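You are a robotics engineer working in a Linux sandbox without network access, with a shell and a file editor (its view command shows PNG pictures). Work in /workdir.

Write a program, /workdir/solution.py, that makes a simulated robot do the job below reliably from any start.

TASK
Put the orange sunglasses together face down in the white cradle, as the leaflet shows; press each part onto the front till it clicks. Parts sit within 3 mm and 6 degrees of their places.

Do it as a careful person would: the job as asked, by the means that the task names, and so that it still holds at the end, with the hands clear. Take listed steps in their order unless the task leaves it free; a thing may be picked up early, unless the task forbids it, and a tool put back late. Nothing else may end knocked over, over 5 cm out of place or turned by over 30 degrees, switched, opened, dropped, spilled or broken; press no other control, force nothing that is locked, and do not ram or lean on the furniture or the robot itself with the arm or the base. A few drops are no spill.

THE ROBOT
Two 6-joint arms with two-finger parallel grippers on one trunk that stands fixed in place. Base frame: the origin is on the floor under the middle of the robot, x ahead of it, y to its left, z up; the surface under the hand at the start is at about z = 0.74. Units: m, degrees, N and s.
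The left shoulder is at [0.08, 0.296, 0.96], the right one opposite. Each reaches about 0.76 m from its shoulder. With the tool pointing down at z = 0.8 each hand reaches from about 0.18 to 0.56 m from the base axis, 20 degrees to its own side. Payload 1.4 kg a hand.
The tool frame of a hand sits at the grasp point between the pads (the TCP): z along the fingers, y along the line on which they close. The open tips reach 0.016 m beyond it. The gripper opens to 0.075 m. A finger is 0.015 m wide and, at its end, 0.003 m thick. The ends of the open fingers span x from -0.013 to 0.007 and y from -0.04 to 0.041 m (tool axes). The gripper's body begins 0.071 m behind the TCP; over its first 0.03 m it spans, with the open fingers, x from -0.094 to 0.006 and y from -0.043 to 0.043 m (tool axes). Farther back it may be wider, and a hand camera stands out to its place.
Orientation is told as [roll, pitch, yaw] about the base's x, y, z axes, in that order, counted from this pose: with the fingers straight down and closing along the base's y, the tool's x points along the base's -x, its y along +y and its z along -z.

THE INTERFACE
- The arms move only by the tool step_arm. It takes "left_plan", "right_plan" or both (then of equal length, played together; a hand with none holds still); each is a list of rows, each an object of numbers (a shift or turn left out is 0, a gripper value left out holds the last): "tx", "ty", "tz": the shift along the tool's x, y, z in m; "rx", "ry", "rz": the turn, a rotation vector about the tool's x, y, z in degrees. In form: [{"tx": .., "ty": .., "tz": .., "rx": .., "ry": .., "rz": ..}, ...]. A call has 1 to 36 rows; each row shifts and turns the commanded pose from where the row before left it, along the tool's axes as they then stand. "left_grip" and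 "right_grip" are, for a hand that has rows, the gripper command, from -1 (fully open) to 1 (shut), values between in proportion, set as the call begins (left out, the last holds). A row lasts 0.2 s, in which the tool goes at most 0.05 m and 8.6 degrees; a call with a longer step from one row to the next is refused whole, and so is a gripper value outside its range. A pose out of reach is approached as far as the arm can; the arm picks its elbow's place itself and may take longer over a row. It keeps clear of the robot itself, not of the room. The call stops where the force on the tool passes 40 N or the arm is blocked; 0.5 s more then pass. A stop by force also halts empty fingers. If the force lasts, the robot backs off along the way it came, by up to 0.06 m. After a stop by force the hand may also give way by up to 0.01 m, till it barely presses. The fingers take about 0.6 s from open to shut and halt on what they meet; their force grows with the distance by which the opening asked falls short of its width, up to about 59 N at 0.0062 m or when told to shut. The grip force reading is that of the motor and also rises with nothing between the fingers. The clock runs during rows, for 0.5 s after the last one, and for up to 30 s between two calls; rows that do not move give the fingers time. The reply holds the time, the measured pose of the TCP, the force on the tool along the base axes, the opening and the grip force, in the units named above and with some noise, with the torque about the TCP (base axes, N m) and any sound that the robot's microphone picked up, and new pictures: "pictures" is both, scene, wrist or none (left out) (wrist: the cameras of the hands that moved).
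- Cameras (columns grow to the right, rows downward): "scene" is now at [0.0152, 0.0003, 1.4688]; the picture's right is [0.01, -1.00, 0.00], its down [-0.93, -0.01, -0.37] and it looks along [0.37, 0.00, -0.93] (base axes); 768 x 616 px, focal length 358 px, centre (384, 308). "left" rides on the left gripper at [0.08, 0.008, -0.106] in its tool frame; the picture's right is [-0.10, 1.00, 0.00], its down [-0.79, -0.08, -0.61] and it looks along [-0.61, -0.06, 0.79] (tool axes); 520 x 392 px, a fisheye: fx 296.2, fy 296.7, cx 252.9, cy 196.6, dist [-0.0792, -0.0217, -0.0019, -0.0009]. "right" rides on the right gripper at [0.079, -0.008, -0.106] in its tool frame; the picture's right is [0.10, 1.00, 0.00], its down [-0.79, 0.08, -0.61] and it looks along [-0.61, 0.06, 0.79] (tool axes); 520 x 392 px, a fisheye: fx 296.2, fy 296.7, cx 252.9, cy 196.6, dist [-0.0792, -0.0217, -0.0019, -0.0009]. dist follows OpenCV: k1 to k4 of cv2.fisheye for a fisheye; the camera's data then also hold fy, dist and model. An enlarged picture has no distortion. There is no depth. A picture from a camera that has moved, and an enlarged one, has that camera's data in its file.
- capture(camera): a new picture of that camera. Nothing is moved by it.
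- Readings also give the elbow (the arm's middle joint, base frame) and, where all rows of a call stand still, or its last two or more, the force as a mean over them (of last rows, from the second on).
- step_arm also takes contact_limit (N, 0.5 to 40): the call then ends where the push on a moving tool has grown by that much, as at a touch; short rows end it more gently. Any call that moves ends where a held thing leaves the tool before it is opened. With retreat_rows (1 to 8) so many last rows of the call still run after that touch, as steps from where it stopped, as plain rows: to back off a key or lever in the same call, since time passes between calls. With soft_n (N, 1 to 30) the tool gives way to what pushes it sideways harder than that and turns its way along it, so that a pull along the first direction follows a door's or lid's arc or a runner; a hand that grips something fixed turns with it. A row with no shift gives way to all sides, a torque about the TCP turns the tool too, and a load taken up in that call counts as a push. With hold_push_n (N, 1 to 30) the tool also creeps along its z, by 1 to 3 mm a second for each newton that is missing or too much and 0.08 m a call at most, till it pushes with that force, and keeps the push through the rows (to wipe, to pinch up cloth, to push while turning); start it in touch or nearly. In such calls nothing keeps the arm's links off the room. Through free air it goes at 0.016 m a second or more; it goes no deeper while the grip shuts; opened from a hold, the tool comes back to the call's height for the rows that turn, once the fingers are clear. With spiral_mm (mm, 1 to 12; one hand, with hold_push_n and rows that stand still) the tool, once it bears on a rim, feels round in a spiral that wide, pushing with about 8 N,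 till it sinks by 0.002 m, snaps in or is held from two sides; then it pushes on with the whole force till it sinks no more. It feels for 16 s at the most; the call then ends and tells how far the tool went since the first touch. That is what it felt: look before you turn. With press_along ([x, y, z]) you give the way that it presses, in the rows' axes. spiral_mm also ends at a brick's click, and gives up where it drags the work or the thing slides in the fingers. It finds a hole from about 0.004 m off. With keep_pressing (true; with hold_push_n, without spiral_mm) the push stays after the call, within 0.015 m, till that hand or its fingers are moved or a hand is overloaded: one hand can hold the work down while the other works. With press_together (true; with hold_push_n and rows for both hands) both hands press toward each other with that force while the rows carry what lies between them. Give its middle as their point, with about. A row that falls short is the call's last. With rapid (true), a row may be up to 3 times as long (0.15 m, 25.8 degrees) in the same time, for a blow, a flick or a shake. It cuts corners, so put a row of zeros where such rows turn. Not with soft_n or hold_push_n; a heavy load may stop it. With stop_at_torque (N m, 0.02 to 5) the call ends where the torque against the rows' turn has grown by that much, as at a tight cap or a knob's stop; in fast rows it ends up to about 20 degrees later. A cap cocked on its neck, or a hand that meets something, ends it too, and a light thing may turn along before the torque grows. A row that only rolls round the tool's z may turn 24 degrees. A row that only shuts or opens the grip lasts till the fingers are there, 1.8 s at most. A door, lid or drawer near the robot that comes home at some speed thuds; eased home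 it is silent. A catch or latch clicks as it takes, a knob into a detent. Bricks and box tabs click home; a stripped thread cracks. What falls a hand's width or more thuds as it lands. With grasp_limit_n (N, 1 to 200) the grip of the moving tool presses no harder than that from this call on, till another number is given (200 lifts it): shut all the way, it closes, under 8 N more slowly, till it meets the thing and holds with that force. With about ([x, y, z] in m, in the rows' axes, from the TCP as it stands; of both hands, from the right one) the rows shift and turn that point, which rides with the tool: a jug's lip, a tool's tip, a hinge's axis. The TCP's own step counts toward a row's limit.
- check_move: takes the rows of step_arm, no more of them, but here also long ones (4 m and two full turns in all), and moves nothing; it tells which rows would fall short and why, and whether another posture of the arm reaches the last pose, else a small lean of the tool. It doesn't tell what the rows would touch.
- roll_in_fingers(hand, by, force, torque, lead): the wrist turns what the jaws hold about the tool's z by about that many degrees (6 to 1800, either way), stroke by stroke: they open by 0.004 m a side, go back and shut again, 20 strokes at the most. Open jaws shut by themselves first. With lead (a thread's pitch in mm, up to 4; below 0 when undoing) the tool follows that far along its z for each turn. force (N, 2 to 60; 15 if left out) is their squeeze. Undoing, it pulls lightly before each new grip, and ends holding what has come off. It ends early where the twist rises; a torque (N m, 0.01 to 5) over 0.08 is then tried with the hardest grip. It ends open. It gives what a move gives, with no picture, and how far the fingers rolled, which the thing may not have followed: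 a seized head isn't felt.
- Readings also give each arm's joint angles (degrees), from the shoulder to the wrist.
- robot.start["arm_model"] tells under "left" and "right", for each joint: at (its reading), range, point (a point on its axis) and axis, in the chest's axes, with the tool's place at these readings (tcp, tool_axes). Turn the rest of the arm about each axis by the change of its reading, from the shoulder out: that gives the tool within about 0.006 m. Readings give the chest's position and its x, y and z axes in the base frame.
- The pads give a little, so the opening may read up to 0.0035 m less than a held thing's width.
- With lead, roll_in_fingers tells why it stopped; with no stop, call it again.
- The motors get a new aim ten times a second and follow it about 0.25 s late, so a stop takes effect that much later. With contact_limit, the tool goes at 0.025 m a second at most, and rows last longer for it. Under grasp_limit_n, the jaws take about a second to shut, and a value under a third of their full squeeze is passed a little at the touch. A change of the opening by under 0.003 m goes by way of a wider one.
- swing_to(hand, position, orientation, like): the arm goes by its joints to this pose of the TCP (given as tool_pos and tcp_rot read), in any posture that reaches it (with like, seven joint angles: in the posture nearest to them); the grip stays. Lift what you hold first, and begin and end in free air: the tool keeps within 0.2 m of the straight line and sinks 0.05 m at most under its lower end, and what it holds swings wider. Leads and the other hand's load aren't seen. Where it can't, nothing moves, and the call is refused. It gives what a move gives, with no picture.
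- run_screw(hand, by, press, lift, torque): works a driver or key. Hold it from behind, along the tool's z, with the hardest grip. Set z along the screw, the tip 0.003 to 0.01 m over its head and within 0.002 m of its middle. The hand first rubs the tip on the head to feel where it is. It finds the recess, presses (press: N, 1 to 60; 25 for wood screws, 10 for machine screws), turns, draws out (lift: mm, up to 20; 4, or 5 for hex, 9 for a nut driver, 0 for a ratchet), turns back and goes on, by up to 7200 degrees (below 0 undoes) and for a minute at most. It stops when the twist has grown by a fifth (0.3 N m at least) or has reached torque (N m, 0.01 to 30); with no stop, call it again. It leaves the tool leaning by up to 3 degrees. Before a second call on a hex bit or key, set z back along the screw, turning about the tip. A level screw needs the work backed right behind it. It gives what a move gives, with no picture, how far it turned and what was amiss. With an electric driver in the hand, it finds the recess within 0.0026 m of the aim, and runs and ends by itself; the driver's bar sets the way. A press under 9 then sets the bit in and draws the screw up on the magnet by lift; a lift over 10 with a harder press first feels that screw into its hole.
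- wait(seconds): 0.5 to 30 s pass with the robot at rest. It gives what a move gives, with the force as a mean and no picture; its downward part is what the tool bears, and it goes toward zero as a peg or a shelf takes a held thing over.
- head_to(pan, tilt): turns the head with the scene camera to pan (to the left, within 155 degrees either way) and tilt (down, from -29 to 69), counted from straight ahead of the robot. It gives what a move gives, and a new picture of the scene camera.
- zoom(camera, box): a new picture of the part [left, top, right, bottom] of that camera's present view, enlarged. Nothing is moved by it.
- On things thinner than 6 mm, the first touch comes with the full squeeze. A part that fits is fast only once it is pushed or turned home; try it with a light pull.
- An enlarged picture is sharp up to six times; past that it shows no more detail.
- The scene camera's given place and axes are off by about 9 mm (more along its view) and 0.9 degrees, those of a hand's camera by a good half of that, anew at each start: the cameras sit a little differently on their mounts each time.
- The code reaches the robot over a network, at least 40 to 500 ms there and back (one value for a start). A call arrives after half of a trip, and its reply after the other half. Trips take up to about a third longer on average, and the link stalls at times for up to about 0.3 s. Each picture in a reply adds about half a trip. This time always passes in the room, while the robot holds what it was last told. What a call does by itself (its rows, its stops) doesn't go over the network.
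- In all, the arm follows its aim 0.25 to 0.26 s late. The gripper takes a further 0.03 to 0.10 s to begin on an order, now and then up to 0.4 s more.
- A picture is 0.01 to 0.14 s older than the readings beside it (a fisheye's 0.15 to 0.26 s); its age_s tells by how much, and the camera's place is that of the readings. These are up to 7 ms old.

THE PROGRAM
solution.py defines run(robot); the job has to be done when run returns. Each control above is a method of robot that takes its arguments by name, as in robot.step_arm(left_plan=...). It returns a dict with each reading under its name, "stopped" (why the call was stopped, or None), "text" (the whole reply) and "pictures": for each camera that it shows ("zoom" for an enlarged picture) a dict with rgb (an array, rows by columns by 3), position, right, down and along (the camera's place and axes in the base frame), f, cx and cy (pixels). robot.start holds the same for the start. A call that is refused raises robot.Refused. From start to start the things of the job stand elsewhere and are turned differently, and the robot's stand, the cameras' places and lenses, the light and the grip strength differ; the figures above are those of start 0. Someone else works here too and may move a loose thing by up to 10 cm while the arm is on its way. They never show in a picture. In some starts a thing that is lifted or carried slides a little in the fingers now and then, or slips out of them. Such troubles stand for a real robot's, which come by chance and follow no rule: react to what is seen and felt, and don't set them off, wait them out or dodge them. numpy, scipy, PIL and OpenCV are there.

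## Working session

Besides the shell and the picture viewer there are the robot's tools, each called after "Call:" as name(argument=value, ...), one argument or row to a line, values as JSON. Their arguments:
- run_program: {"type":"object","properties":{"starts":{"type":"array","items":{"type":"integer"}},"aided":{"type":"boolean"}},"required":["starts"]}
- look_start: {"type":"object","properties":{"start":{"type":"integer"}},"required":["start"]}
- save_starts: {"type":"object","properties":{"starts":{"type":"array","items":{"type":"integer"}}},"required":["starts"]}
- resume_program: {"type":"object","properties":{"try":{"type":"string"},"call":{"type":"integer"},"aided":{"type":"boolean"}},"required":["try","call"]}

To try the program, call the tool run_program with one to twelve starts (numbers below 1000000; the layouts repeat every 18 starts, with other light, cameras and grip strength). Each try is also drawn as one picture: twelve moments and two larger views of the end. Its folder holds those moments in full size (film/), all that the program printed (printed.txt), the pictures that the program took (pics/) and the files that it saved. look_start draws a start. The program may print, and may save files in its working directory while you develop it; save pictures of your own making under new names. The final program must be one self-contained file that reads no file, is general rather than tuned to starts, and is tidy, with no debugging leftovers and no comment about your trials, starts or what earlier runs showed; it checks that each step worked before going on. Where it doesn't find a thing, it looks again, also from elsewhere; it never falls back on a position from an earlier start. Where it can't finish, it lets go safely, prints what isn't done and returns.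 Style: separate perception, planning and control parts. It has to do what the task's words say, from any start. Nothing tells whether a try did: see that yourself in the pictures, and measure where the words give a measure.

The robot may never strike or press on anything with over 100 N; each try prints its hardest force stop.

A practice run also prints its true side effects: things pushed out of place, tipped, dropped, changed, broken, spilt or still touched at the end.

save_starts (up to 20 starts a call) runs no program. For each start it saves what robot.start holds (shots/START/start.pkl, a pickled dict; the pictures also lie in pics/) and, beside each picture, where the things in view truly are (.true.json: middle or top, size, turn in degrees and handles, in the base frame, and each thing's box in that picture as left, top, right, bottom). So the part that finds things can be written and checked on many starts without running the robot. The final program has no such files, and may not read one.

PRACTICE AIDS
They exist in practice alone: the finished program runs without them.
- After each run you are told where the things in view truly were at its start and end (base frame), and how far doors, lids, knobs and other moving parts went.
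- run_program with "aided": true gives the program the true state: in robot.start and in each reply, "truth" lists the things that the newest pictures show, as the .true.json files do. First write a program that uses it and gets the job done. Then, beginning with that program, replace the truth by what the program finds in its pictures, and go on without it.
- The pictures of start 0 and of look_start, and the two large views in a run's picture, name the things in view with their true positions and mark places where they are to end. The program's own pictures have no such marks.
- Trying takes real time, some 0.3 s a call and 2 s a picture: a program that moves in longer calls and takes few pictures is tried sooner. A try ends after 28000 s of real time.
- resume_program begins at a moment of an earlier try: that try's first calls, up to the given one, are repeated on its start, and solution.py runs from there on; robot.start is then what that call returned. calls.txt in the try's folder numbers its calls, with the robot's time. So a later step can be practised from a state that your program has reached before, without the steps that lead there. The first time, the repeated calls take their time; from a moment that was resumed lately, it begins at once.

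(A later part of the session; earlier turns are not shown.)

```bash
cd /workdir && wc -l src/*.py && cat src/60_job.py
```

```text
    86 src/00_head.py
   122 src/10_shapes.py
   102 src/15_things.py
   293 src/20_track.py
   211 src/30_scene.py
   216 src/35_eye.py
    93 src/40_chain.py
   299 src/45_plan.py
   203 src/50_hand.py
   565 src/60_job.py
  2190 total

# ======================================================================================
# Control: getting about over the table
# ======================================================================================

MOST_SLIDES = 4
ASKEW = 0.0017  # a front that lies so far off rests on the cradle's wall


class Bench:
    """The hands and the table, with what is known to stand on it."""

    def __init__(self, robot):
        self.hands = [Hand(robot, side) for side in ("left", "right")]
        self.parks = {hand: hand.chain.solve(shift(0.22, side * 0.5, 0.96) @ turn("z", -90) @ DOWN)[0][0]
                      for hand, side in zip(self.hands, SIDES)}
        self.scene = Scene(robot)
        self.work = None
        self.loose_temples = []
        self.busy = None  # the hand that is out over the table

    def obstacles(self, but=None):
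        """Points on the tall things."""
        temples = self.loose_temples + [self.work.place_of(step) for step in self.work.done if step.kind is TEMPLE]
        clouds = [apply(place, TEMPLE.shape.points[::20]) for place in temples
                  if but is None or np.linalg.norm(place[:3, 3] - but[:3, 3]) > 0.03]
        leaflet = np.zeros((0, 3)) if self.scene.leaflet is None else leaflet_points(self.scene.leaflet)
        return np.vstack([leaflet, *clouds])

    def clutter(self, kind, place):
        """Points on the tops of the low things round a part: what the head sees, and the cradle's edge."""
        seen = self.scene.clutter(kind, place)
        return seen if self.work.holds(place[:3, 3]) else np.vstack([seen, apply(self.work.cradle, cradle_top().points)])

    def move(self, hand, angles, opening=None):
        boxes = hand_boxes(max(opening or 0, hand.opening)) + ([hand.load.box()] if hand.load else [])
        route = plan_route(hand.chain, hand.angles, angles, boxes, self.obstacles())
        if route is None:
            raise Trouble(f"the {hand.side} hand has no free way")
        hand.follow(route, opening)

    def park(self):
        if self.busy:
            self.move(self.busy, self.parks[self.busy])
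            self.busy = None

    def travel(self, hand, goal, opening=None):
        if self.busy is not hand:
            self.park()
        self.busy = hand
        self.move(hand, hand.chain.solve(goal)[0][0], opening)

    def view(self, hand, point):
        viewpoint = plan_viewpoint(hand.chain, point, self.obstacles())
        if viewpoint is None:
            raise Trouble(f"the {hand.side} hand has no place to look from")
        self.travel(hand, viewpoint, FULL_OPENING)

    def view_work(self, hand):
        self.view(hand, self.work.cradle[:3, 3])

    def look_round(self, first=0):
        """Clears the view and looks at the table with the head in one pose after another."""
        self.park()
        for pan, tilt in np.roll(HEAD_POSES, -first, 0).tolist():
            self.scene.look(pan, tilt)
            yield self.scene

    def calibrate(self, hand):
        """Looks at the fingers against bare table, in one place after another."""
        for tries, point in enumerate(self.scene.free_spots(0.055, 3) + [self.work.cradle[:3, 3]]):
            with suppress(Trouble):
                self.view(hand, point)
                sights = []
                for opening in (FULL_OPENING, 0.038, 0.012):
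                    hand.open_to(opening)
                    sights.append(hand.eye.finger_sight())
                if hand.eye.calibrate(sights, 0.85 - 0.08 * tries):
                    return
        raise Trouble(f"the {hand.side} camera doesn't make out its fingers")

    def survey(self):
        """Learns where the fixed and the tall things are, and how the arms and cameras err."""
        for hand in self.hands:
            hand.follow([hand.angles, self.parks[hand]])
        cradles = []
        for scene in self.look_round():
            cradles = cradles or scene.find(CRADLE)
            self.loose_temples = max(self.loose_temples, scene.find(TEMPLE, 2), key=len)
            if cradles and scene.leaflet is not None and len(self.loose_temples) == 2:
                break
        if not cradles:
            raise Trouble("the cradle is not to be seen")
        self.work = Work(cradles[0])
        note('cradle', pw(self.work.cradle), self.scene.leaflet is not None and pw(self.scene.leaflet))
        for hand in self.hands[::-1]:
            self.calibrate(hand)
            self.view_work(hand)
            hand.eye.balance_colours()
            seen = [hand.eye.locate_work(self.work, span, tilt) for span, tilt in ((0.05, 0.06), (0.012, 0.03))]
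            if seen[-1] is None:
                raise Trouble(f"the {hand.side} camera doesn't find the cradle")
            note('cradle', pw(seen[-1]), np.round(hand.chain.errors * np.r_[[57.3] * 6, 1e3, 1e3], 1))

    def recentre(self, hand):
        """Checks that the work lies between the cradle's walls, and slides it back if it doesn't."""
        for tries in range(MOST_SLIDES + 1):
            self.view_work(hand)
            seen = any(hand.eye.locate_work(self.work, span) is not None for span in (0.012, 0.03))
            note('check', tw(self.work.play)[[0, 1, 5]], seen)
            if seen and self.work.offset() < ASKEW:
                return
            if seen and tries < MOST_SLIDES:
                self.slide_work()
            hand = self.busy if seen else self.hands[self.hands[0] is hand]
        raise Trouble("the front isn't seen to lie between the cradle's walls")

    def slide_work(self):
        """Sets a fingertip on each lens and steers the work toward the middle of the cradle."""
        work, opening = self.work, 0.036
        planned = plan_touch(self.hands, work.cradle @ work.play, opening, self.obstacles())
        if planned is None:
            raise Trouble("the lenses are out of reach")
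        hand, touch = planned
        self.travel(hand, raised(touch, HIGH_LIFT), opening)
        hand.glide(raised(touch, LIFT))
        hand.settle(raised(touch, 0.007))
        hand.land(hand.tool[2, 3] - touch[2, 3])
        for _ in range(7):
            if hand.eye.locate_work(work) is None or work.offset() < 0.0008:
                break
            if hand.lag < TOUCH_LAG + 0.001:
                hand.descend(0.0015)
            hand.push(work.cradle @ inverse(work.play) @ inverse(work.cradle))
            note('slide', tw(work.play)[[0, 1, 5]], round(hand.lag * 1e3, 1), hand.reading('ft_force')[2])
        hand.glide(raised(hand.tool, HIGH_LIFT))

    def find_loose(self, kind, failures):
        """The pose of the next part of a kind. After a failure it may lie askew in the cradle."""
        def ignore(point):
            fitted = [middle_of(kind, self.work.place_of(step)) for step in self.work.done if step.kind is kind]
            return self.scene.in_line(point, fitted) or self.work.holds(point) and not failures

        def wanted(kind):
            return sum(step.kind is kind for step in STEPS if step not in self.work.done)

        for looks, scene in enumerate(self.look_round(failures // 2)):
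            found = scene.find(kind, wanted(kind), ignore, 4 + 2 * looks)
            if kind is TEMPLE:
                self.loose_temples = found or self.loose_temples
            elif not all(scene.shows(TEMPLE, place) for place in self.loose_temples):
                self.loose_temples = scene.find(TEMPLE, wanted(TEMPLE), self.work.holds) or self.loose_temples
                note('temples moved', [pw(place) for place in self.loose_temples])
            note('found', [pw(place) for place in found])
            if found:
                return max(found, key=lambda place: (self.work.holds(place[:3, 3]), place[1, 3]))
        raise Trouble(f"no {kind.name} is to be seen")


# ======================================================================================
# Control: handling one part
# ======================================================================================

GRIP_FORCE, TEMPLE_GRIP_FORCE, PRESS_FORCE = 40, 55, 24
RUN_UP_TOP, MOUTH = 0.026, 0.0025  # heights over a seat and over its rim
FIRST_DEPTH = 0.0065  # a part is sent no deeper till it is seen to have gone in
BLOCKED_LAG = 0.009  # fingers that stop so far short stand on something
FLEX = 0.0005  # how the hand gives way to a touch
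LEAD = 0.0004  # the front is aimed so far ahead, as it drifts back while it sinks
DEEPEST_GRIP = 0.0036  # of a flat part, beyond the plan
GRIP_TOLERANCES = {FRONT: (0.002, 0.001), LENS: (0.002, 0.001), PAD: (0.0016, 0.0016), BAR: (0.0016, 0.0016),
                   TEMPLE: (0.0022, 0.0025)}  # sideways and in height
NUDGES = [(0, 0), (0, 0), (0, 1), (0, -1), (0, 0), (1, 0), (-1, 0), (0, 2), (0, -2)]  # millimetres


class Handling:
    """One hand taking one part to its seat."""

    def __init__(self, bench, step, transfer):
        self.bench, self.work, self.step, self.kind = bench, bench.work, step, step.kind
        self.hand, self.grip, self.source = transfer.hand, transfer.grip, transfer.source
        self.seat = self.work.place_of(step)  # as the hand last saw it
        self.clicks_before = self.hand.robot.clicks
        self.taken_from = None  # the arm's posture and the part's pose, as read, when it was gripped

    # ---- taking it up and putting it down

    def locate(self, span, yaws=(0,)):
        """Sees the part anew where it stands."""
        seen = self.hand.eye.locate(self.kind, self.source, self.work.cradle, span, yaws)
        if seen is None:
            raise Trouble(f"the {self.kind.name} is not where it was")
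        note('seen', tw(inverse(seen @ self.grip.tool) @ self.hand.tool))
        self.source = seen if is_tilted(seen) else raised(levelled(seen), seen[2, 3])
        return seen

    def spot(self):
        """Finds the part from the standoff, at whichever height it turns out to rest."""
        guess, yaws = self.source, range(-20, 21, 5) if self.kind is TEMPLE else range(-8, 9, 4)
        heights = [self.seat[2, 3]] if self.work.holds(guess[:3, 3]) else self.kind.rests
        heights = heights + [guess[2, 3]] * int(is_tilted(guess))
        for height in sorted(heights, key=lambda rest: abs(rest - guess[2, 3])):
            self.source = self.bench.scene.at_height(self.kind, guess, height)
            with suppress(Trouble):
                return self.locate(0.025, yaws)
        raise Trouble(f"the {self.kind.name} is not where it was")

    def sound(self):
        """Touches the table round a part that is too small to show its height."""
        hand = self.hand
        if not hand.land(hand.tip_height - TABLE_Z - 0.002):
            raise Trouble("the fingers don't reach the table")
        self.source = raised(levelled(self.source), hand.tip_height + FLEX)
        note('sounded', round((self.source[2, 3] - TABLE_Z) * 1e3, 1))
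        return self.locate(0.006)

    def close_in(self, goal):
        """Comes in on a pose round the part: from above, or along the fingers if it is a temple."""
        self.hand.swoop(goal, *((self.grip.reach, -goal[:3, 2], 0.008) if self.kind is TEMPLE else (0.028,)))
        if self.hand.lag > BLOCKED_LAG:
            raise Trouble(f"something keeps the fingers from the {self.kind.name}")

    def straddle(self):
        """Brings the open fingers round the part; gives its pose."""
        hand, grip, upright = self.hand, self.grip, self.kind is TEMPLE
        self.bench.travel(hand, self.source @ grip.standoff, grip.opening)
        place = self.spot()
        hand.settle(place @ grip.standoff if upright else raised(place @ grip.tool, 0.015))
        place = self.locate(0.006)
        if self.kind is PAD and not self.work.holds(place[:3, 3]):
            self.close_in(raised(place @ grip.tool, 0.002))
            place = self.sound()
        for _ in range(3):
            self.close_in(place @ grip.tool)
            place = self.locate(0.004)
            if hand.is_at(place @ grip.tool, *GRIP_TOLERANCES[self.kind]):
                break
        return place

    def grasp(self, place):
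        hand = self.hand
        hand.shut(TEMPLE_GRIP_FORCE if self.kind is TEMPLE else GRIP_FORCE)
        if abs(hand.opening + 0.0007 - self.grip.width) > 0.0035:
            raise Trouble(f"the fingers missed the {self.kind.name}")
        hand.load = Load(self.kind, inverse(hand.tool) @ place, self.grip, hand.opening)
        self.taken_from = hand.angles, hand.read_tool @ hand.load.place
        hand.load.place = hand.load.squared()

    def rehearse(self):
        """Sees the cradle from where the part will be put in, as the arm errs differently in each posture."""
        self.bench.travel(self.hand, raised(self.seat @ self.grip.tool, LIFT), self.grip.opening)
        self.hand.chain.reconsider()
        with suppress(Unseen):
            self.see_front()
        note('rehearse', *self.hand.eye.swells)

    def pick(self):
        if self.kind is TEMPLE:  # its own picture tells too little of its height
            self.rehearse()
        self.grasp(self.straddle())
        self.bench.loose_temples = [other for other in self.bench.loose_temples if self.kind is not TEMPLE
                                    or np.linalg.norm((other - self.source)[:3, 3]) > 0.04]
        self.hand.glide(raised(self.hand.tool, LIFT))
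        if is_tilted(self.source):
            self.follow_load(swivel=0.1, least=0.0)
        else:
            self.follow_load((0.002, 0.002, 0.002 if self.kind is LENS else 0.0005), 0.015, 0.0)

    def follow_load(self, slide=(0.002, 0.002, 0.002), swivel=0.04, least=0.001):
        """Takes the part's new pose in the fingers if it has slid by more than the least; tells if it is seen."""
        load, eye = self.hand.load, self.hand.eye
        fit = eye.measure_load(load, slide, swivel)
        slid = eye.apart(self.kind, load.place, fit.place)
        note('load', round(fit.support, 2), round(slid * 1e3, 1), load.width, tw(inverse(load.place) @ fit.place), tw(load.grip.tool @ fit.place))
        if fit.support < 0.5:
            return False
        if self.kind is TEMPLE:
            load.slid, load.place = load.slid + (inverse(load.place) @ fit.place)[2, 3], fit.place
            if load.gauged:  # light touches swivel it, but don't slide it
                load.raise_foot(-load.slid, eye.mount)
        elif slid >= least:
            load.place, load.gauged = fit.place, False
        return True

    def set_down(self, place):
        hand = self.hand
        self.bench.travel(hand, raised(place @ inverse(hand.load.place), LIFT))
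        hand.settle(raised(place @ inverse(hand.load.place), 0.006 + TANG * MM * (self.kind is TEMPLE)))
        hand.land(self.hand.tool[2, 3] - (place @ inverse(hand.load.place))[2, 3])
        hand.release()

    def give_up(self):
        """Puts back what is still held and loose, or else draws the open fingers out of the way."""
        hand = self.hand
        hand.play([STILL] * 2)
        if hand.load and self.clicked():
            hand.release()
        elif hand.load:
            angles, place = self.taken_from
            hand.glide(raised(hand.tool, LIFT))
            self.set_down(hand.chain.correction(angles) @ place)
        else:
            hand.open_to(max(hand.opening, self.grip.opening))
            hand.glide(hand.tool @ shift(z=-self.grip.reach))

    # ---- putting it in

    def see_front(self, span=0.012):
        front = self.hand.eye.locate_work(self.work, span)
        if front is None:
            raise Unseen("the cradle is not to be seen")
        self.seat = front @ self.step.seat

    def look(self, offset=np.eye(4)):
        """Sees the seat anew; gives the pose of the load relative to a place that is offset from it."""
        self.see_front()
        lies = inverse(self.seat @ offset) @ self.hand.tool @ self.hand.load.place
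        note('look', tw(lies), *self.hand.eye.swells, tw(self.work.play)[[0, 1, 5]], self.hand.reading('ft_force')[2], 'TOUCH' * int(self.hand.lag > 0))
        return lies

    def miss(self, lies):
        """How far sideways the ends of the load are from where they should be."""
        ends = np.outer(SIDES, [0.7 * self.kind.shape.points[:, 0].max(), 0, 0])
        return np.linalg.norm((apply(lies, ends) - ends)[:, :2], axis=1).max()

    def hover(self, offset, gap, tolerance, rehearsed):
        """Brings the load to hang a gap over the rim, moved by an offset from its seat; gives its height."""
        hand, step = self.hand, self.step
        height = step.depth + gap if rehearsed else max(step.hover, step.depth + gap)
        aim = self.seat @ offset @ inverse(hand.load.place)
        for looks in range(8):
            hand.swoop(raised(aim, height), RUN_UP_TOP - height)
            lies = self.look(offset)
            miss, low = self.miss(lies), height < step.depth + gap + 0.0015
            if self.clicked() or low and miss < tolerance * (1 + looks / 5) and abs(lies[2, 3] - height) < gap:
                break
            goal = raised(self.seat @ offset @ inverse(hand.load.place), height)
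            aim = raised(hand.aim_for(goal, 1.0 if miss > 0.0012 else 0.65), -height)
            if miss < 0.002:
                height = step.depth + gap
        return lies[2, 3]

    def gauge(self):
        """Stands the load on something firm beside its seat.

        A picture tells badly how far away a small thing is, which would put it off sideways as much as in
        height. Standing, its height is known, so its pose can be set right along the camera's ray.
        """
        hand, step = self.hand, self.step
        facing = turn("z", self.grip.heading)
        beside = facing @ step.beside @ inverse(facing)
        height = self.hover(beside, 0.0045, step.leeway, False)
        if not hand.land(height - hand.lag - step.depth):
            raise Trouble(f"the {self.kind.name} touches nothing")
        if self.kind is TEMPLE:
            self.follow_load()
        self.set_standing(self.look(beside))
        if self.kind is TEMPLE:
            hand.glide(raised(hand.tool, LIFT))
            self.follow_load()

    def set_standing(self, lies):
        """Corrects the load's pose, which was seen to lie so while it stood at the height of the rim."""
        load = self.hand.load
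        load.raise_foot(np.clip(self.step.depth - lies[2, 3], -0.015, 0.015), self.hand.eye.mount)
        load.gauged = True
        note('gauged', round((self.step.depth - lies[2, 3]) * 1e3, 1))

    def clicked(self):
        return self.hand.robot.clicks > self.clicks_before

    def insert(self):
        """Lowers the load into its seat and lets go."""
        hand, step = self.hand, self.step
        self.bench.travel(hand, raised(self.seat @ inverse(hand.load.place), LIFT))
        lead, span = shift(y=LEAD * (self.kind is FRONT)), 0.012
        for tries, nudge in enumerate(NUDGES * (3 if self.kind is TEMPLE else 1)):  # a temple can't well be put back
            if not self.follow_load() and self.kind is not TEMPLE:
                raise Trouble(f"the {self.kind.name} doesn't sit in the fingers as it should")
            if self.kind in (FRONT, LENS) and (self.grip.tool @ hand.load.place)[2, 3] > DEEPEST_GRIP:
                raise Trouble(f"the fingertips stand out under the {self.kind.name}")
            try:
                if span:
                    self.see_front(span)
                if step.beside is not None and (not hand.load.gauged or tries % 5 == 4):
                    self.gauge()
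                height = self.hover(lead @ shift(*np.array(nudge) * MM), MOUTH, 0.0005, hand.load.gauged or tries > 0)
                entered, span = self.clicked() or self.lower(height), None
            except Unseen:
                note('note', 'unseen')
                entered, span = self.clicked(), 0.03
            if entered:
                return hand.release()
            hand.glide(raised(hand.tool, LIFT + (self.seat - hand.tool @ hand.load.place)[2, 3] + step.depth))
        raise Trouble(f"the {self.kind.name} doesn't go in")

    def lower(self, height):
        """Takes the load down from a height, and presses it if it is a temple; tells whether it may be let go."""
        hand, depth = self.hand, self.step.depth
        hand.descend(max(0.001, height - hand.lag - depth + min(depth + 0.001, FIRST_DEPTH)))
        note('down', round(hand.lag * 1e3, 1), hand.reading('ft_force'), 'clicks', int(self.clicked()), 'elbow', hand.angles[2])
        if self.kind is LENS or self.clicked():
            return True
        lies = self.look()
        height = apply(lies, self.kind.shape.points * [1, 1, 0])[:, 2].max()
        if self.kind is FRONT:  # fingertips that reach the floor may hold it up, over its place
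            floored = hand.tip_height < self.seat[2, 3] + 0.0008 and self.miss(lies) < 0.0008
            return floored or height < 0.65 * depth
        if height > 0.67 * depth:
            if hand.lag > TOUCH_LAG and lies[2, 3] > depth + 0.0003:
                self.set_standing(lies)
            return False
        if self.kind is TEMPLE:
            hand.load.gauged = False
            if not hand.press(PRESS_FORCE, height + 0.005):  # a tang that is well in would lift the front
                lies = self.look()
                return self.miss(lies) < 0.004 and lies[2, 3] < 0.5 * depth
        return True

    def press_home(self, step):
        """Presses on the middle of a fitted part with the shut fingertips, which can't lever it off again."""
        hand = self.hand
        hand.open_to(0.0)
        with suppress(Unseen):
            self.see_front()
        top = step.kind.shape.points[:, 2].max() / MM + 0.6
        touch = self.seat @ inverse(self.step.seat) @ step.seat @ Grip(self.grip.heading, self.grip.lean, -5, top).tool
        clicks = hand.robot.clicks
        hand.settle(raised(touch, 0.009))
        hand.descend(hand.tool[2, 3] - touch[2, 3] + 0.002)
        note('finger', round(hand.lag * 1e3, 1), hand.reading('ft_force'), hand.robot.clicks - clicks)
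        if hand.robot.clicks == clicks:
            hand.press(PRESS_FORCE, step.depth + 0.004)
        hand.glide(raised(hand.tool, LIFT))

    def press_temple(self):
        """Grips a temple that stands in its socket anew, and presses it."""
        hand = self.hand
        hand.open_to(self.grip.opening)
        for _ in range(3):
            self.see_front()
            place = raised(self.seat, 0.003)
            if not hand.is_at(place @ self.grip.tool, *GRIP_TOLERANCES[TEMPLE]):
                self.close_in(place @ self.grip.tool)
        self.grasp(place)
        hand.press(PRESS_FORCE, TANG * MM)
        hand.release()

    def sits_home(self):
        """Whether the part is seen to lie in its seat."""
        hand = self.hand
        hand.open_to(max(self.grip.opening, 0.04))
        self.see_front()
        seen = hand.eye.locate(self.kind, self.seat, self.work.cradle, 0.004)
        apart = np.inf if seen is None else hand.eye.apart(self.kind, *(inverse(hand.tool) @ [self.seat, seen]))
        note('home', round(apart * 1e3, 1))
        return apart < (0.012 if self.kind is TEMPLE else 0.001 + 0.3 * self.step.depth)  # it stands only if it is in

    def secure(self):
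        """Presses the part till it clicks, and then the others again if one of them has popped out.

        What clicks between two calls is not heard: a part that lies in its seat and takes the full pressure is in.
        """
        robot = self.hand.robot
        for _ in range(2):
            if not self.clicked():
                self.press_temple() if self.kind is TEMPLE else self.press_home(self.step)
        with suppress(Trouble): self.sits_home()  # DEV
        if not self.clicked():
            if not self.sits_home():
                raise Trouble(f"the {self.step.name} didn't click")
            robot.clicks += 1
        fitted = [self.step] + self.work.done[:0:-1]
        for step in fitted * (self.kind is not TEMPLE):
            if robot.fastened < len(fitted):
                self.press_home(step)

    def check_front(self, strict):
        """Makes sure that the front lies within the walls of the cradle."""
        self.bench.view_work(self.hand)
        fits = self.hand.eye.inspect_front(self.work)
        if fits is None:
            raise Trouble("the cradle is not to be seen")
        flat, leaning = fits
        note('front', round(flat.support, 2), tw(flat.place), round(leaning.support, 2), tw(leaning.place))
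        off, lean = np.abs(flat.place[:2, 3]).max(), tilt_of(leaning.place)
        if off > (0.0014 if strict else 0.0025) or lean > (3.5 if strict else 5) or flat.support < (0.72 if strict else 0.5):
            raise Trouble("the front lies on the cradle's wall")
        self.work.play = levelled(flat.place)


# ======================================================================================
# Control: the job
# ======================================================================================

MOST_FAILURES, MOST_STOPS = 8, 3


class Job:
    """Takes the leaflet's steps one by one, checking each."""

    def __init__(self, robot):
        self.robot = Link(robot)
        self.bench = Bench(self.robot)

    def plan(self, step, source, failed, may_stop):
        bench, kind = self.bench, step.kind
        spots = bench.scene.free_spots(0.03 + np.abs(kind.shape.points[:, :2]).max()) if may_stop else []
        transfer = plan_transfer(bench.hands, kind, source, bench.work.place_of(step), spots,
                                 bench.obstacles(source), bench.clutter(kind, source), failed)
        if transfer is None:
            raise Trouble(f"the {kind.name} is out of reach")
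        note('==', step.name, transfer.hand.side, 'lean', transfer.grip.lean, 'heading', transfer.grip.heading, 'cost', round(transfer.cost), transfer.stop is not None and pw(transfer.stop))
        return transfer

    def carry_out(self, step):
        failures, stops, failed, source = 0, 0, [], None
        fastened = self.robot.fastened
        while self.robot.fastened <= fastened:
            handling = None
            try:
                if source is None:
                    source = self.bench.find_loose(step.kind, failures)
                transfer = self.plan(step, source, failed, stops < MOST_STOPS + failures)
                handling = Handling(self.bench, step, transfer)
                handling.pick()
                if transfer.stop is not None:
                    handling.set_down(transfer.stop)
                    source, stops, failed = transfer.stop, stops + 1, []
                    continue
                handling.insert()
                if step.kind is FRONT:
                    return handling.check_front(strict=failures < 2)
                return handling.secure()
            except Trouble as trouble:
                note('TROUBLE', trouble)
                source, failures = None, failures + 1
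                if handling:
                    failed.append(handling)
                    with suppress(Trouble):
                        handling.give_up()
                if failures == MOST_FAILURES and self.robot.fastened <= fastened:
                    raise

    def do(self):
        bench, undone = self.bench, list(STEPS)
        try:
            bench.survey()
            for step in STEPS:
                self.carry_out(step)
                bench.work.done.append(undone.pop(0))
                if step.kind is BAR:
                    with suppress(Trouble):
                        bench.recentre(bench.busy)
            bench.recentre(bench.busy)
            if self.robot.fastened < len(STEPS) - 1:
                print("A part popped out and was not heard to click in again.")
        except Trouble as trouble:
            print(f"Stopped, as {trouble}. Not fitted: {', '.join(step.name for step in undone) or 'nothing'}.")
        with suppress(Trouble):
            bench.park()


def run(robot):
    Job(robot).do()
```

```bash
cd /workdir && cat src/00_head.py src/10_shapes.py src/15_things.py src/20_track.py
```

```text
"""Assembles the orange sunglasses in the white cradle, in the order of the leaflet."""

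from contextlib import suppress
from itertools import product

import cv2
import numpy as np
from scipy.spatial.transform import Rotation

MM = 0.001
UP = np.array([0.0, 0.0, 1.0])


# ======================================================================================
# Geometry: poses are 4 x 4 matrices, lengths metres, angles degrees
# ======================================================================================

def pose(rotation=None, position=(0, 0, 0)):
    matrix = np.eye(4)
    if rotation is not None:
        matrix[:3, :3] = rotation
    matrix[:3, 3] = position
    return matrix


def shift(x=0.0, y=0.0, z=0.0):
    return pose(None, (x, y, z))


def turn(axis, degrees):
    return pose(Rotation.from_euler(axis, degrees, degrees=True).as_matrix())


def inverse(matrix):
    return pose(matrix[:3, :3].T, -matrix[:3, :3].T @ matrix[:3, 3])


def apply(matrix, points):
    return np.asarray(points) @ matrix[:3, :3].T + matrix[:3, 3]


def rotation_vector(matrix):
    return Rotation.from_matrix(matrix[:3, :3]).as_rotvec()


def angle_of(matrix):
    return np.degrees(np.linalg.norm(rotation_vector(matrix)))


def yaw_of(matrix):
    return np.degrees(np.arctan2(matrix[1, 0], matrix[0, 0]))


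def tilt_of(matrix):
    return np.degrees(np.arccos(np.clip(matrix[2, 2], -1, 1)))


def raised(place, height):
    return shift(z=height) @ place


def levelled(place):
    """A pose's shadow on the plane z = 0."""
    return shift(*place[:2, 3]) @ turn("z", yaw_of(place))


def is_tilted(place):
    return tilt_of(place) > 3.5


def to_twist(matrix):
    """The six numbers of a small motion: shift (m) and rotation vector (radians)."""
    return np.r_[matrix[:3, 3], rotation_vector(matrix)]


def from_twist(twist):
    return pose(Rotation.from_rotvec(twist[3:]).as_matrix(), twist[:3])


def unit(vectors):
    return vectors / np.maximum(np.linalg.norm(vectors, axis=-1, keepdims=True), 1e-12)


def wrap(degrees, period=360.0):
    return (degrees + period / 2) % period - period / 2


# ======================================================================================
# Perception: shapes of the things (outlines in millimetres, counter-clockwise)
# ======================================================================================

def oval(half_x, half_y, power, x=0.0, y=0.0, count=40):
    """A superellipse."""
    angle = np.arange(count) * 2 * np.pi / count
    cos, sin = np.cos(angle), np.sin(angle)
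    return np.c_[x + half_x * np.sign(cos) * np.abs(cos) ** (2 / power),
                 y + half_y * np.sign(sin) * np.abs(sin) ** (2 / power)]


def grown(outline, by):
    """A smooth outline moved outward by a distance."""
    along = unit(np.roll(outline, -1, 0) - np.roll(outline, 1, 0))
    return outline + by * along[:, ::-1] * [1, -1]


def arc(x, y, radius, start, end, count=5):
    angle = np.radians(np.linspace(start, end, count))
    return np.c_[x + radius * np.cos(angle), y + radius * np.sin(angle)]


def box(half_x, half_y, radius=0.0, x=0.0, y=0.0):
    corners = [arc(x + sx * (half_x - radius), y + sy * (half_y - radius), radius,
                   90 * i, 90 * i + 90, 5 if radius else 1)
               for i, (sx, sy) in enumerate([(1, 1), (-1, 1), (-1, -1), (1, -1)])]
    return np.vstack(corners)


def mirrored(half):
    """A whole outline from its right half, given from the bottom to the top."""
    return np.vstack([half, half[::-1] * [-1, 1]])


class Prism:
    """An outline, with or without holes, drawn out from one height to another."""

    def __init__(self, outline, low, high, holes=(), top=None, place=np.eye(4)):
        def ring(flat, height):
            return apply(place, np.c_[flat, np.full(len(flat), height)] * MM)

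        self.axis = place[:3, 2]
        self.rings = [(ring(outline, low), ring(outline if top is None else top, high))]
        self.rings += [(ring(hole[::-1], low), ring(hole[::-1], high)) for hole in holes]

    def edges(self):
        """Yields the edges' starts and ends, the normals of their two faces, and if they bound a hole."""
        for number, (low, high) in enumerate(self.rings):
            next_low, next_high = np.roll(low, -1, 0), np.roll(high, -1, 0)
            wall = unit(np.cross(next_low - low, high - low))
            lid, inner = np.tile(self.axis, (len(low), 1)), np.full(len(low), number > 0)
            yield high, next_high, wall, lid, inner
            yield low, next_low, wall, -lid, inner
            yield low, high, wall, np.roll(wall, 1, 0), inner


class Shape:
    """A solid made of prisms, with points strewn along its edges.

    Its contour is the silhouette or, with lids_only, the rim of its top faces. Of a thing that
    is sunk into another, the outer edges count only above a height.
    """

    def __init__(self, prisms, tone, bevel=0.0, spacing=1.0, lids_only=False, above=-1.0):
        self.prisms, self.tone, self.lids_only = prisms, tone, lids_only
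        self.bevel = bevel * MM
        groups = [edge for prism in prisms
                  for i, edge in enumerate(prism.edges()) if i % 3 == 0 or not lids_only]
        start, end, first, second, inner = (np.concatenate(column) for column in zip(*groups))
        length = np.linalg.norm(end - start, axis=1)
        counts = np.maximum(1, np.round(length / (spacing * MM))).astype(int)
        index = np.repeat(np.arange(len(start)), counts)
        part = np.concatenate([(np.arange(n) + 0.5) / n for n in counts])[:, None]
        self.first, self.second = first[index], second[index]
        self.tangents = unit(end - start)[index]
        inward = (self.first + self.second) / (1.001 + np.sum(self.first * self.second, 1))[:, None]
        self.points = start[index] * (1 - part) + end[index] * part - self.bevel * inward
        self.exposed = inner[index] | (self.points[:, 2] > above * MM)
        self.middle = (self.points.min(0) + self.points.max(0)) / 2

    def draw(self, view, place, mask=None):
        """Fills the shape's silhouette into a mask; place is its pose in the camera's frame."""
        mask = np.zeros(view.size[::-1], np.uint8) if mask is None else mask
        for prism in self.prisms:
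            rings = [[np.round(np.clip(view.project(apply(place, ring)), -9e3, 9e3) * 8).astype(np.int32)
                      for ring in pair] for pair in prism.rings]
            for level in (1,) if self.lids_only else (0, 1):
                cv2.fillPoly(mask, [pair[level] for pair in rings], 1, shift=3)
            if not self.lids_only:
                for low, high in rings:
                    for wall in np.stack([low, np.roll(low, -1, 0), np.roll(high, -1, 0), high], 1):
                        cv2.fillConvexPoly(mask, wall, 1, shift=3)
        return mask

    def contour_points(self, place, chosen):
        """The chosen edge points in the camera's frame, with the contour's outward normals."""
        points = apply(place, self.points[chosen])
        outward = (self.first if self.lids_only else self.first + self.second)[chosen] @ place[:3, :3].T
        normals = unit(np.cross(self.tangents[chosen] @ place[:3, :3].T, points))
        normals *= np.sign(np.sum(normals * outward, 1))[:, None]
        return points + self.bevel * normals, normals

    def contour(self, view, place, hidden=None):
        """Indices of the edge points that lie on the contour and in sight."""
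        if self.lids_only:
            chosen = np.arange(len(self.points))
        else:
            sight = self.points - inverse(place)[:3, 3]
            grazed = np.sum(self.first * sight, 1) * np.sum(self.second * sight, 1) < 0
            chosen = np.flatnonzero(grazed & self.exposed)
        points, normals = self.contour_points(place, chosen)
        pixels, across = view.project_edges(points, normals)
        inside = view.contains(pixels, 4) & (points[:, 2] > 0.02)
        chosen, pixels, across = chosen[inside], pixels[inside], across[inside]
        reach = 2.2 + 0.5 * self.bevel * view.focal / points[inside, 2:]
        clear = view.lookup(self.draw(view, place), pixels + across * reach) == 0
        if hidden is not None:
            clear &= view.lookup(hidden, pixels) == 0
        return chosen[clear]



TABLE_Z = 0.74
SIDES = (1, -1)
LENS_X, WALL_Z, LEDGE_Z, FACE_Z, SOCKET_Z, PEG, TANG = 34.5, 2.0, 3.1, 5.1, 14.2, 5.8, 9.0
LEAFLET_WIDTH, LEAFLET_DEPTH, LEAFLET_HEIGHT = 0.42, 0.193, 0.265


def front_outline(margin=0.0):
    """The outline of the front; its origin lies between the lenses, its y points to the brow."""
    rim = oval(30.75 + margin, 25.36 + margin, 2.6, LENS_X)
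    end = [[64.9 + margin, 7.1 - margin], [73.5 + margin, 7.1 - margin],
           [73.5 + margin, 23 + margin], [66 + margin, 23 + margin]]
    return mirrored(np.vstack([[[3.5 - margin, 2.1 - margin]], rim[20:], rim[:1], end,
                               arc(59, 24.15, 7 + margin, 0, 90)]))


def socket_prisms(place):
    return [Prism(box(6.05, 7.95, 0, side * 67.45, 15.05), 0, SOCKET_Z, place=place) for side in SIDES]


def front_shape(empty_rims=SIDES, above=-1.0, place=np.eye(4)):
    """The front, with holes in the rims that have no lens."""
    solids = [(front_outline(), 0, FACE_Z, [oval(26.4, 20.9, 2.8, side * LENS_X) for side in empty_rims])]
    for side in empty_rims:
        solids.append((oval(27, 21.5, 2.8, side * LENS_X), 0, LEDGE_Z, [oval(24, 18.5, 2.9, side * LENS_X)]))
    for side in SIDES:
        solids.append((oval(1.8, 1.8, 2, side * 22, 26, 12), FACE_Z, FACE_Z + PEG))
    return Shape([Prism(*solid, place=place) for solid in solids] + socket_prisms(place), "orange", 0.7, above=above)


def lens_outline(x=0.0):
    return oval(25.85, 20.35, 2.8, x)


def glazing_shape(sides, place):
    """What stands out of the front of the lenses in it."""
    return Shape([Prism(lens_outline(side * LENS_X), FACE_Z - 0.4, LEDGE_Z + 4, place=place) for side in sides],
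                 "green", 0.7)


def cradle_shape():
    """The two walls of the cradle, in the frame of the front that lies in it."""
    slot, near, far = 18.1, -39.8, 46.0
    pocket = front_outline(1.09)
    pocket = pocket[:len(pocket) // 2]
    pocket = pocket[pocket[:, 0] > slot + 1]
    wall = np.vstack([[[slot, near]], arc(80, near + 7.9, 7.9, -90, 0), arc(80, far - 7.9, 7.9, 0, 90),
                      [[slot, far], [slot, pocket[-1, 1]]], pocket[::-1], [[slot, -23.0]]])
    return Shape([Prism(wall, 0, WALL_Z), Prism(wall[::-1] * [-1, 1], 0, WALL_Z)], "white", lids_only=True)


def cradle_top():
    return Shape([Prism(box(87.9, 42.9, 7.9, 0, 3.1), 0, WALL_Z)], "white", spacing=2, lids_only=True)


def pad_shape():
    top = mirrored(np.vstack([[[3.2, -7.45]], arc(8.73, -18.38, 2.06, -163, 17, 7), [[6.45, -4]],
                              arc(4.55, 5.6, 1.9, 0, 90)]))
    return Shape([Prism(top, 7, 13), Prism(box(6.45, 7.5, 1.9), 0, 7)], "cream", 0.5, 0.6)


def temple_shape(tang):
    """A temple on end; its origin lies on the shoulder above the tang, its hook points to -y."""
    outline = np.array([[5.7, 0], [3.26, 92.4], [-17.1, 129.6], [-24.1, 125.7], [-3.26, 90.7], [-5.7, 0]])
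    on_edge = pose([[0, 0, 1], [1, 0, 0], [0, 1, 0]])
    return Shape([Prism(outline, -2.5, 2.5, place=on_edge)] + [Prism(box(2, 3.5), -TANG, 1)] * tang, "orange", 0.6)


def finger_shape(opening, whole=False):
    """The fingertips in the tool's frame or, if whole, all of the gripper that its camera sees."""
    levels = [(-30, 1.37, 15.29), (-11.18, 0.21, 7.71), (16, 0, 2.85)]  # height, inner and outer face
    prisms = []
    if whole:
        levels.insert(0, (-58, 1.4, 30))
        prisms.append(Prism(box(53, 70, 0, -41), -100, -54))
    for side in SIDES:
        def section(z, inner, outer):
            far, inner, outer = -4.07 - 0.94 * (16 - z), opening / 2 / MM + inner, opening / 2 / MM + outer
            return np.array([[far, inner], [7, inner], [7, outer], [far, outer]])[::side] * [1, side]

        prisms += [Prism(section(*low), low[0], high[0], top=section(*high))
                   for low, high in zip(levels, levels[1:])]
    return Shape(prisms, "black", 0.1, 0.7)


class Kind:
    """A sort of thing: its shape, the heights above the table at which it rests, its symmetry,
    and how far it is apt to lean when it has been dropped or jolted."""

    def __init__(self, name, shape, rests, period=360, tilt=0, whole=None):
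        self.name, self.shape, self.period, self.tilt = name, shape, period, tilt
        self.whole = whole or shape  # with what is not of its colour
        self.rests = [TABLE_Z + rest * MM for rest in rests]


CRADLE = Kind("cradle", cradle_shape(), [22])
FRONT = Kind("front", front_shape(), [24, 0], tilt=14)
LENS = Kind("lens", Shape([Prism(lens_outline(), 0, 4)], "green", 0.7), [24, 0], 180, 16)
PAD = Kind("nose pad", pad_shape(), [0])
BAR = Kind("brow bar", Shape([Prism(box(42.5, 4.5, 4.4), 0, 12)], "black", 0.7), [0], 180, 14)
TEMPLE = Kind("temple", temple_shape(tang=False), [20], whole=temple_shape(tang=True))

# ======================================================================================
# Perception: pictures, and fitting a shape to them
# ======================================================================================

GREY = 130.0  # pictures are balanced so that the table has this level in each colour


def creaminess(red, green, blue):
    warmth = cv2.GaussianBlur((red - blue) / (red + blue + 10), (0, 0), 1.3)
    return 8 * np.minimum(warmth, 0.1) - 2.5 * np.maximum(warmth - 0.2, 0)


def greenness(red, green, _):
    """Levels off early, and bridges thin highlights, so that a lens's dull edge counts as lens."""
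    return cv2.morphologyEx(3.5 * np.clip((green - red) / (green + red + 20), -0.03, 0.12), cv2.MORPH_CLOSE, disc(2))


def disc(radius):
    return cv2.getStructuringElement(cv2.MORPH_ELLIPSE, (2 * int(radius) + 1,) * 2)


def widened(mask, pixels):
    return cv2.dilate(mask, disc(pixels))


TONES = {  # each is high on a thing of that colour and low around it
    "orange": lambda r, g, b: np.maximum((r - b) / (r + b + 20), 0),
    "green": greenness,
    "black": lambda r, g, b: -0.5 * np.log(r + g + b + 25),
    "white": lambda r, g, b: 0.8 * np.log(g + 2 * b + 40),
    "cream": creaminess,
}
EDGE_WEIGHT = 0.3  # neighbouring edge points err together, so each counts for less than one
SWELL = 0.00015


def balanced(rgb, gains):
    """A picture times gains. What was too bright for the camera has lost its colour, and is taken for cream."""
    glare = np.clip((rgb[..., 1:2] - 222.0) / 24, 0, 1)
    rgb = rgb * np.asarray(gains)
    return np.float32(rgb + glare * np.maximum(rgb[..., 2:] * [1.12, 1.08, 1] - rgb, 0))


class View:
    """A picture with its camera's data."""

    def __init__(self, picture, balance=None):
        self.rgb = np.float32(picture["rgb"]) if balance is None else balanced(picture["rgb"], balance)
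        self.size = self.rgb.shape[1::-1]
        axes = np.array([picture["right"], picture["down"], picture["along"]]).T
        self.camera = pose(Rotation.from_matrix(axes).as_matrix(), picture["position"])
        self.focal = picture["f"]
        self.scale = np.array([picture["f"], picture.get("fy", picture["f"])])
        self.fisheye = picture.get("dist") if picture.get("model") == "fisheye" else None
        self.centre = np.array([picture["cx"], picture["cy"]]) - (0.5 if self.fisheye is None else 0.78)
        self._tones = {}

    def tone(self, name):
        if name not in self._tones:
            smooth = cv2.GaussianBlur(self.rgb, (0, 0), 0.7)
            self._tones[name] = TONES[name](*cv2.split(smooth)).astype(np.float32)
        return self._tones[name]

    def project(self, points):
        """Pixels of points that are given in the camera's frame."""
        if self.fisheye is None:
            return self.centre + self.scale * points[..., :2] / np.maximum(points[..., 2:], 0.005)
        radius = np.linalg.norm(points[..., :2], axis=-1, keepdims=True)
        angle = np.minimum(np.arctan2(radius, points[..., 2:]), 1.3)
        bent = angle * np.polyval(np.r_[self.fisheye[::-1], 1], angle ** 2)
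        return self.centre + self.scale * points[..., :2] * bent / np.maximum(radius, 1e-9)

    def project_edges(self, points, normals):
        """Pixels of contour points, and the directions across the contour there."""
        pixels = self.project(points)
        along = unit(self.project(points + 1e-4 * np.cross(normals, unit(points))) - pixels)
        across = along[:, ::-1] * [1, -1]
        outward = self.project(points + 1e-4 * normals) - pixels
        return pixels, across * np.sign(np.sum(across * outward, 1))[:, None]

    def ray(self, pixel):
        """The direction, in the camera's frame, in which a pixel looks."""
        flat = (np.asarray(pixel, float) - self.centre) / self.scale
        if self.fisheye is None:
            return unit(np.r_[flat, 1.0])
        angles = np.linspace(0, 1.3, 131)
        bent = angles * np.polyval(np.r_[self.fisheye[::-1], 1], angles ** 2)
        angle = np.interp(np.linalg.norm(flat), bent, angles)
        return np.r_[unit(flat) * np.sin(angle), np.cos(angle)]

    def on_plane(self, pixels, height):
        """Where the rays through pixels meet a level plane, in the base frame."""
        rays = np.array([self.ray(pixel) for pixel in np.reshape(pixels, (-1, 2))]) @ self.camera[:3, :3].T
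        return self.camera[:3, 3] + rays * (height - self.camera[2, 3]) / np.minimum(rays[:, 2:], -0.05)

    def box_around(self, points, margin, least):
        """A square part of the picture that holds points of the camera's frame."""
        pixels = np.clip(self.project(points), 0, self.size)
        low, high = pixels.min(0), pixels.max(0)
        half = max((high - low).max() / 2 + margin * self.focal / np.linalg.norm(points.mean(0)), least / 2)
        half = min(half, min(self.size) / 2)
        middle = np.clip((low + high) / 2, half, np.array(self.size) - half)
        return [float(value) for value in np.r_[middle - half, middle + half]]

    def balance(self):
        """The gains that would turn the table in this picture grey."""
        grid = np.stack(np.meshgrid(np.linspace(0.3, 0.55, 25), np.linspace(-0.3, 0.3, 60), TABLE_Z), -1)
        pixels = self.project(apply(inverse(self.camera), grid.reshape(-1, 3)))
        colours = self.lookup(cv2.blur(self.rgb, (3, 3)), pixels[self.contains(pixels, 20)])
        light = colours.sum(1)
        plain = colours[np.abs(light / np.median(light) - 1) < 0.15]
        return GREY * 3 / np.median(light) / np.median(plain / plain.mean(1, keepdims=True), 0)

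    def contains(self, pixels, margin=0):
        return np.all((pixels >= margin) & (pixels <= np.array(self.size) - 1 - margin), axis=-1)

    def lookup(self, image, pixels):
        column, row = np.clip(np.round(pixels), 0, np.array(self.size) - 1).astype(int).T
        return image[row, column]


def profiles(image, pixels, across, reach):
    """The image along short lines that cross a contour from within."""
    steps = np.arange(-reach, reach + 1, dtype=np.float32)[None, :, None]
    total = 0
    for side in (-1.2, 0.0, 1.2):
        grid = ((pixels + side * across[:, ::-1] * [1, -1])[:, None] + steps * across[:, None]).astype(np.float32)
        total = total + cv2.remap(image, grid, None, cv2.INTER_LINEAR, borderMode=cv2.BORDER_REPLICATE)
    return total / 3


def find_edges(view, tone, pixels, across, reach):
    """How far outward of each contour point the picture's edge lies, and how strong it is."""
    line = profiles(view.tone(tone), pixels, across, reach + 2)
    drop = line[:, :-2] - line[:, 2:]
    steps = np.arange(-reach, reach + 1)
    peaks = np.where((drop[:, 1:-1] >= drop[:, :-2]) & (drop[:, 1:-1] >= drop[:, 2:]), drop[:, 1:-1], 0)
    best = np.argmax(peaks * np.exp(-0.5 * (steps / reach) ** 2), 1)
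    strength = np.maximum(peaks[np.arange(len(best)), best], 0)
    offset = steps[best].astype(float)
    colours = profiles(view.rgb, pixels + across * offset[:, None], across, 3)
    contrast = colours[:, :2].mean(1) - colours[:, -2:].mean(1)
    slope = np.maximum(np.einsum("nsc,nc->ns", colours[:, :-1] - colours[:, 1:], contrast), 0) ** 2
    offset += slope @ np.arange(-2.5, 3) / np.maximum(slope.sum(1), 1e-6)
    return offset, strength


class Fit:
    """A shape's pose in a camera's frame, with how well the pictures bear it out."""

    def __init__(self, place, support=0.0, count=0, information=np.zeros((6, 6))):
        self.place, self.support, self.count, self.information = place, support, count, information


def match_contour(shape, view, place, hidden, reach, swell):
    """Edge offsets (pixels), their weights, and their derivatives by the shape's motion and swelling."""
    chosen = shape.contour(view, place, hidden)
    if len(chosen) == 0:
        return np.zeros(0), np.zeros(0), np.zeros((0, 7))
    points, normals = shape.contour_points(place, chosen)
    points = points + swell * normals
    pixels, across = view.project_edges(points, normals)
    offset, strength = find_edges(view, shape.tone, pixels, across, reach)
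    gain = np.sum((view.project(points + 1e-4 * normals) - pixels) * across, 1) / 1e-4
    local = normals @ place[:3, :3]
    slopes = np.c_[local, np.cross(shape.points[chosen], local), np.ones(len(chosen))] * gain[:, None]
    return offset, np.clip(strength / 0.12, 0, 1) * (strength > 0.025), slopes


def refine(sights, place, prior, slack, reaches=(8, 5, 3, 3, 2)):
    """Moves a thing till its contour lies on the edges in pictures that were taken from one spot.

    Each sight is a shape, a view and a mask of what is hidden in it. The pose is drawn toward
    prior within slack: three lengths and three angles (radians) in the thing's frame. Blur and
    glare make things look a little fatter or leaner, so each sight may also swell.
    """
    pull = np.diag(np.r_[slack, [SWELL] * len(sights)] ** -2.0)
    swells = np.zeros(len(sights))
    for reach in reaches:
        matches = [match_contour(shape, view, place, hidden, reach, swell)
                   for (shape, view, hidden), swell in zip(sights, swells)]
        offset, trust, slopes = (np.concatenate(column) for column in zip(*matches))
        owners = np.repeat(np.eye(len(sights)), [len(match[0]) for match in matches], 0)
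        slopes = np.c_[slopes[:, :6], slopes[:, 6:] * owners]
        drift, step = np.r_[to_twist(inverse(place) @ prior), -swells], np.zeros(len(pull))
        for width in (reach, reach / 2, reach / 3, reach / 4):
            weight = EDGE_WEIGHT * trust / (1 + ((offset - slopes @ step) / width) ** 2) ** 2 / max(1, reach / 3)
            information = slopes.T @ (slopes * weight[:, None])
            step = np.linalg.solve(information + pull, slopes.T @ (weight * offset) + pull @ drift)
        place = place @ from_twist(step[:6])
        swells = np.clip(swells + step[6:], -3 * SWELL, 3 * SWELL)
    agreeing = (np.abs(offset - slopes @ step) < 1.3) & (trust > 0)
    fit = Fit(place, agreeing.sum() / max(len(offset), 1), int(agreeing.sum()), information[:6, :6])
    note(None, fit, swells)
    return fit


def turned_about_middle(shape, yaw):
    return shift(*shape.middle) @ turn("z", yaw) @ shift(*-shape.middle)


def search(shape, view, place, span, yaws=(0,), hidden=None, keep=1):
    """The best poses when the shape slides over the picture by up to span pixels and turns."""
    shrink = max(1.0, span / 30)
    tone = view.tone(shape.tone)
    tone = cv2.resize(cv2.GaussianBlur(tone, (0, 0), 0.6 * shrink), None, fx=1 / shrink, fy=1 / shrink,
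                      interpolation=cv2.INTER_AREA)
    slope = np.dstack(np.gradient(tone)[::-1])
    slope /= np.linalg.norm(slope, axis=2, keepdims=True) + 0.04
    cells = int(np.ceil(span / shrink))
    slope = np.pad(slope, ((cells + 1, cells + 1), (cells + 1, cells + 1), (0, 0)))
    found = []
    for yaw in yaws:
        turned = place @ turned_about_middle(shape, yaw)
        chosen = shape.contour(view, turned, hidden)
        chosen = chosen[::max(1, len(chosen) // 120)]
        if len(chosen) < 8:
            continue
        pixels, across = view.project_edges(*shape.contour_points(turned, chosen))
        corners = np.round((pixels + 0.5) / shrink + 0.5).astype(int)
        score = -sum(slope[row:row + 2 * cells + 1, column:column + 2 * cells + 1] @ normal
                     for (column, row), normal in zip(corners, across.astype(np.float32))) / len(chosen)
        moved = (np.array(np.unravel_index(np.argmax(score), score.shape))[::-1] - cells) * shrink
        middle = apply(turned, shape.middle)
        swing = np.cross(unit(middle), view.ray(view.project(middle) + moved))
        found.append((score.max(), from_twist(np.r_[0, 0, 0, swing]) @ turned))
    return [candidate for _, candidate in sorted(found, key=lambda item: -item[0])[:keep]]


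def acquire(sights, place, span, yaws, slack, keep=3, level=False):
    """The best fit within span (metres) of a pose, at any of these turns about its z.

    A level thing is sought in the pose's own plane, another at the pose's distance.
    """
    shape, view, hidden = sights[0]
    middle = apply(place, shape.middle)
    fits = []
    for candidate in search(shape, view, place, span * view.focal / np.linalg.norm(middle), yaws, hidden, keep):
        moved = apply(candidate, shape.middle)
        if level:
            moved *= (middle @ place[:3, 2]) / (moved @ place[:3, 2])
        turned = place @ turn("z", yaw_of(inverse(place) @ candidate) * (len(yaws) > 1))
        prior = shift(*moved) @ pose(turned[:3, :3]) @ shift(*-shape.middle)
        fits.append(refine(sights, prior, prior, slack, (16, 12, 8, 5, 3, 3, 2)))
    return max(fits, key=lambda fit: fit.support * fit.count, default=Fit(place))


def lay_over(shape, view, hidden, place, span, yaws):
    """The pose, in the same plane, at which a shape's silhouette covers most of its colour and least else."""
    def halved(image):
        return cv2.resize(np.float32(image), None, fx=0.5, fy=0.5, interpolation=cv2.INTER_AREA)

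    reach = int(span * view.focal / np.linalg.norm(apply(place, shape.middle)) / 2)
    worth = np.clip(view.tone(shape.tone) / 0.2, 0, 2) - 1
    worth = np.pad(halved(worth if hidden is None else worth * (hidden == 0)), reach)
    best, record = place, 0.0
    for yaw in yaws:
        turned = place @ turn("z", yaw)
        mask = halved(shape.draw(view, turned))
        left, top, width, height = cv2.boundingRect(np.uint8(mask > 0))
        if width:
            scores = cv2.matchTemplate(worth[top:top + height + 2 * reach, left:left + width + 2 * reach],
                                       mask[top:top + height, left:left + width], cv2.TM_CCORR)
            _, score, _, corner = cv2.minMaxLoc(scores)
            middle = apply(turned, shape.middle)
            ray = view.ray(view.project(middle) + 2 * (np.array(corner) - reach))
            if score > record:
                best, record = shift(*ray * (middle @ place[:3, 2]) / (ray @ place[:3, 2]) - middle) @ turned, score
    return best


def acquire_thin(sights, place, span, yaws, slack):
    """As acquire, for a standing thing whose long sides would fit anywhere along it."""
    if span < 0.01:
        return refine(sights, place, place, slack, (48, 32, 16, 8, 5, 3, 3, 2))
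    place = lay_over(*sights[0], lay_over(*sights[0], place, span, yaws), 0.006, range(-8, 9, 2))
    return refine(sights, place, place, slack, (24, 16, 8, 5, 3, 3, 2))


def acquire_part(kind, sights, place, span, yaws, slack, level=False):
    """As acquire; but if a wide search finds only a poor fit, the part is tried tilted every way."""
    if kind is TEMPLE:
        return acquire_thin(sights, place, span, yaws, slack)
    best = acquire(sights, place, span, yaws, slack, level=level)
    if kind.tilt and span > 0.01 and 0.15 < best.support < 0.8:
        middle, needed = shift(*kind.shape.middle), max(0.62, best.support + 0.12)
        slack = np.r_[slack[:2], slack[2] * kind.tilt / 5, [np.radians(kind.tilt)] * 2, slack[5]]
        for axis, side in product("xy", SIDES):
            tilted = place @ middle @ turn(axis, side * kind.tilt) @ inverse(middle)
            fit = acquire(sights, tilted, span, yaws, slack, keep=2)
            best, needed = (fit, fit.support) if fit.support > needed else (best, needed)
    return best
```

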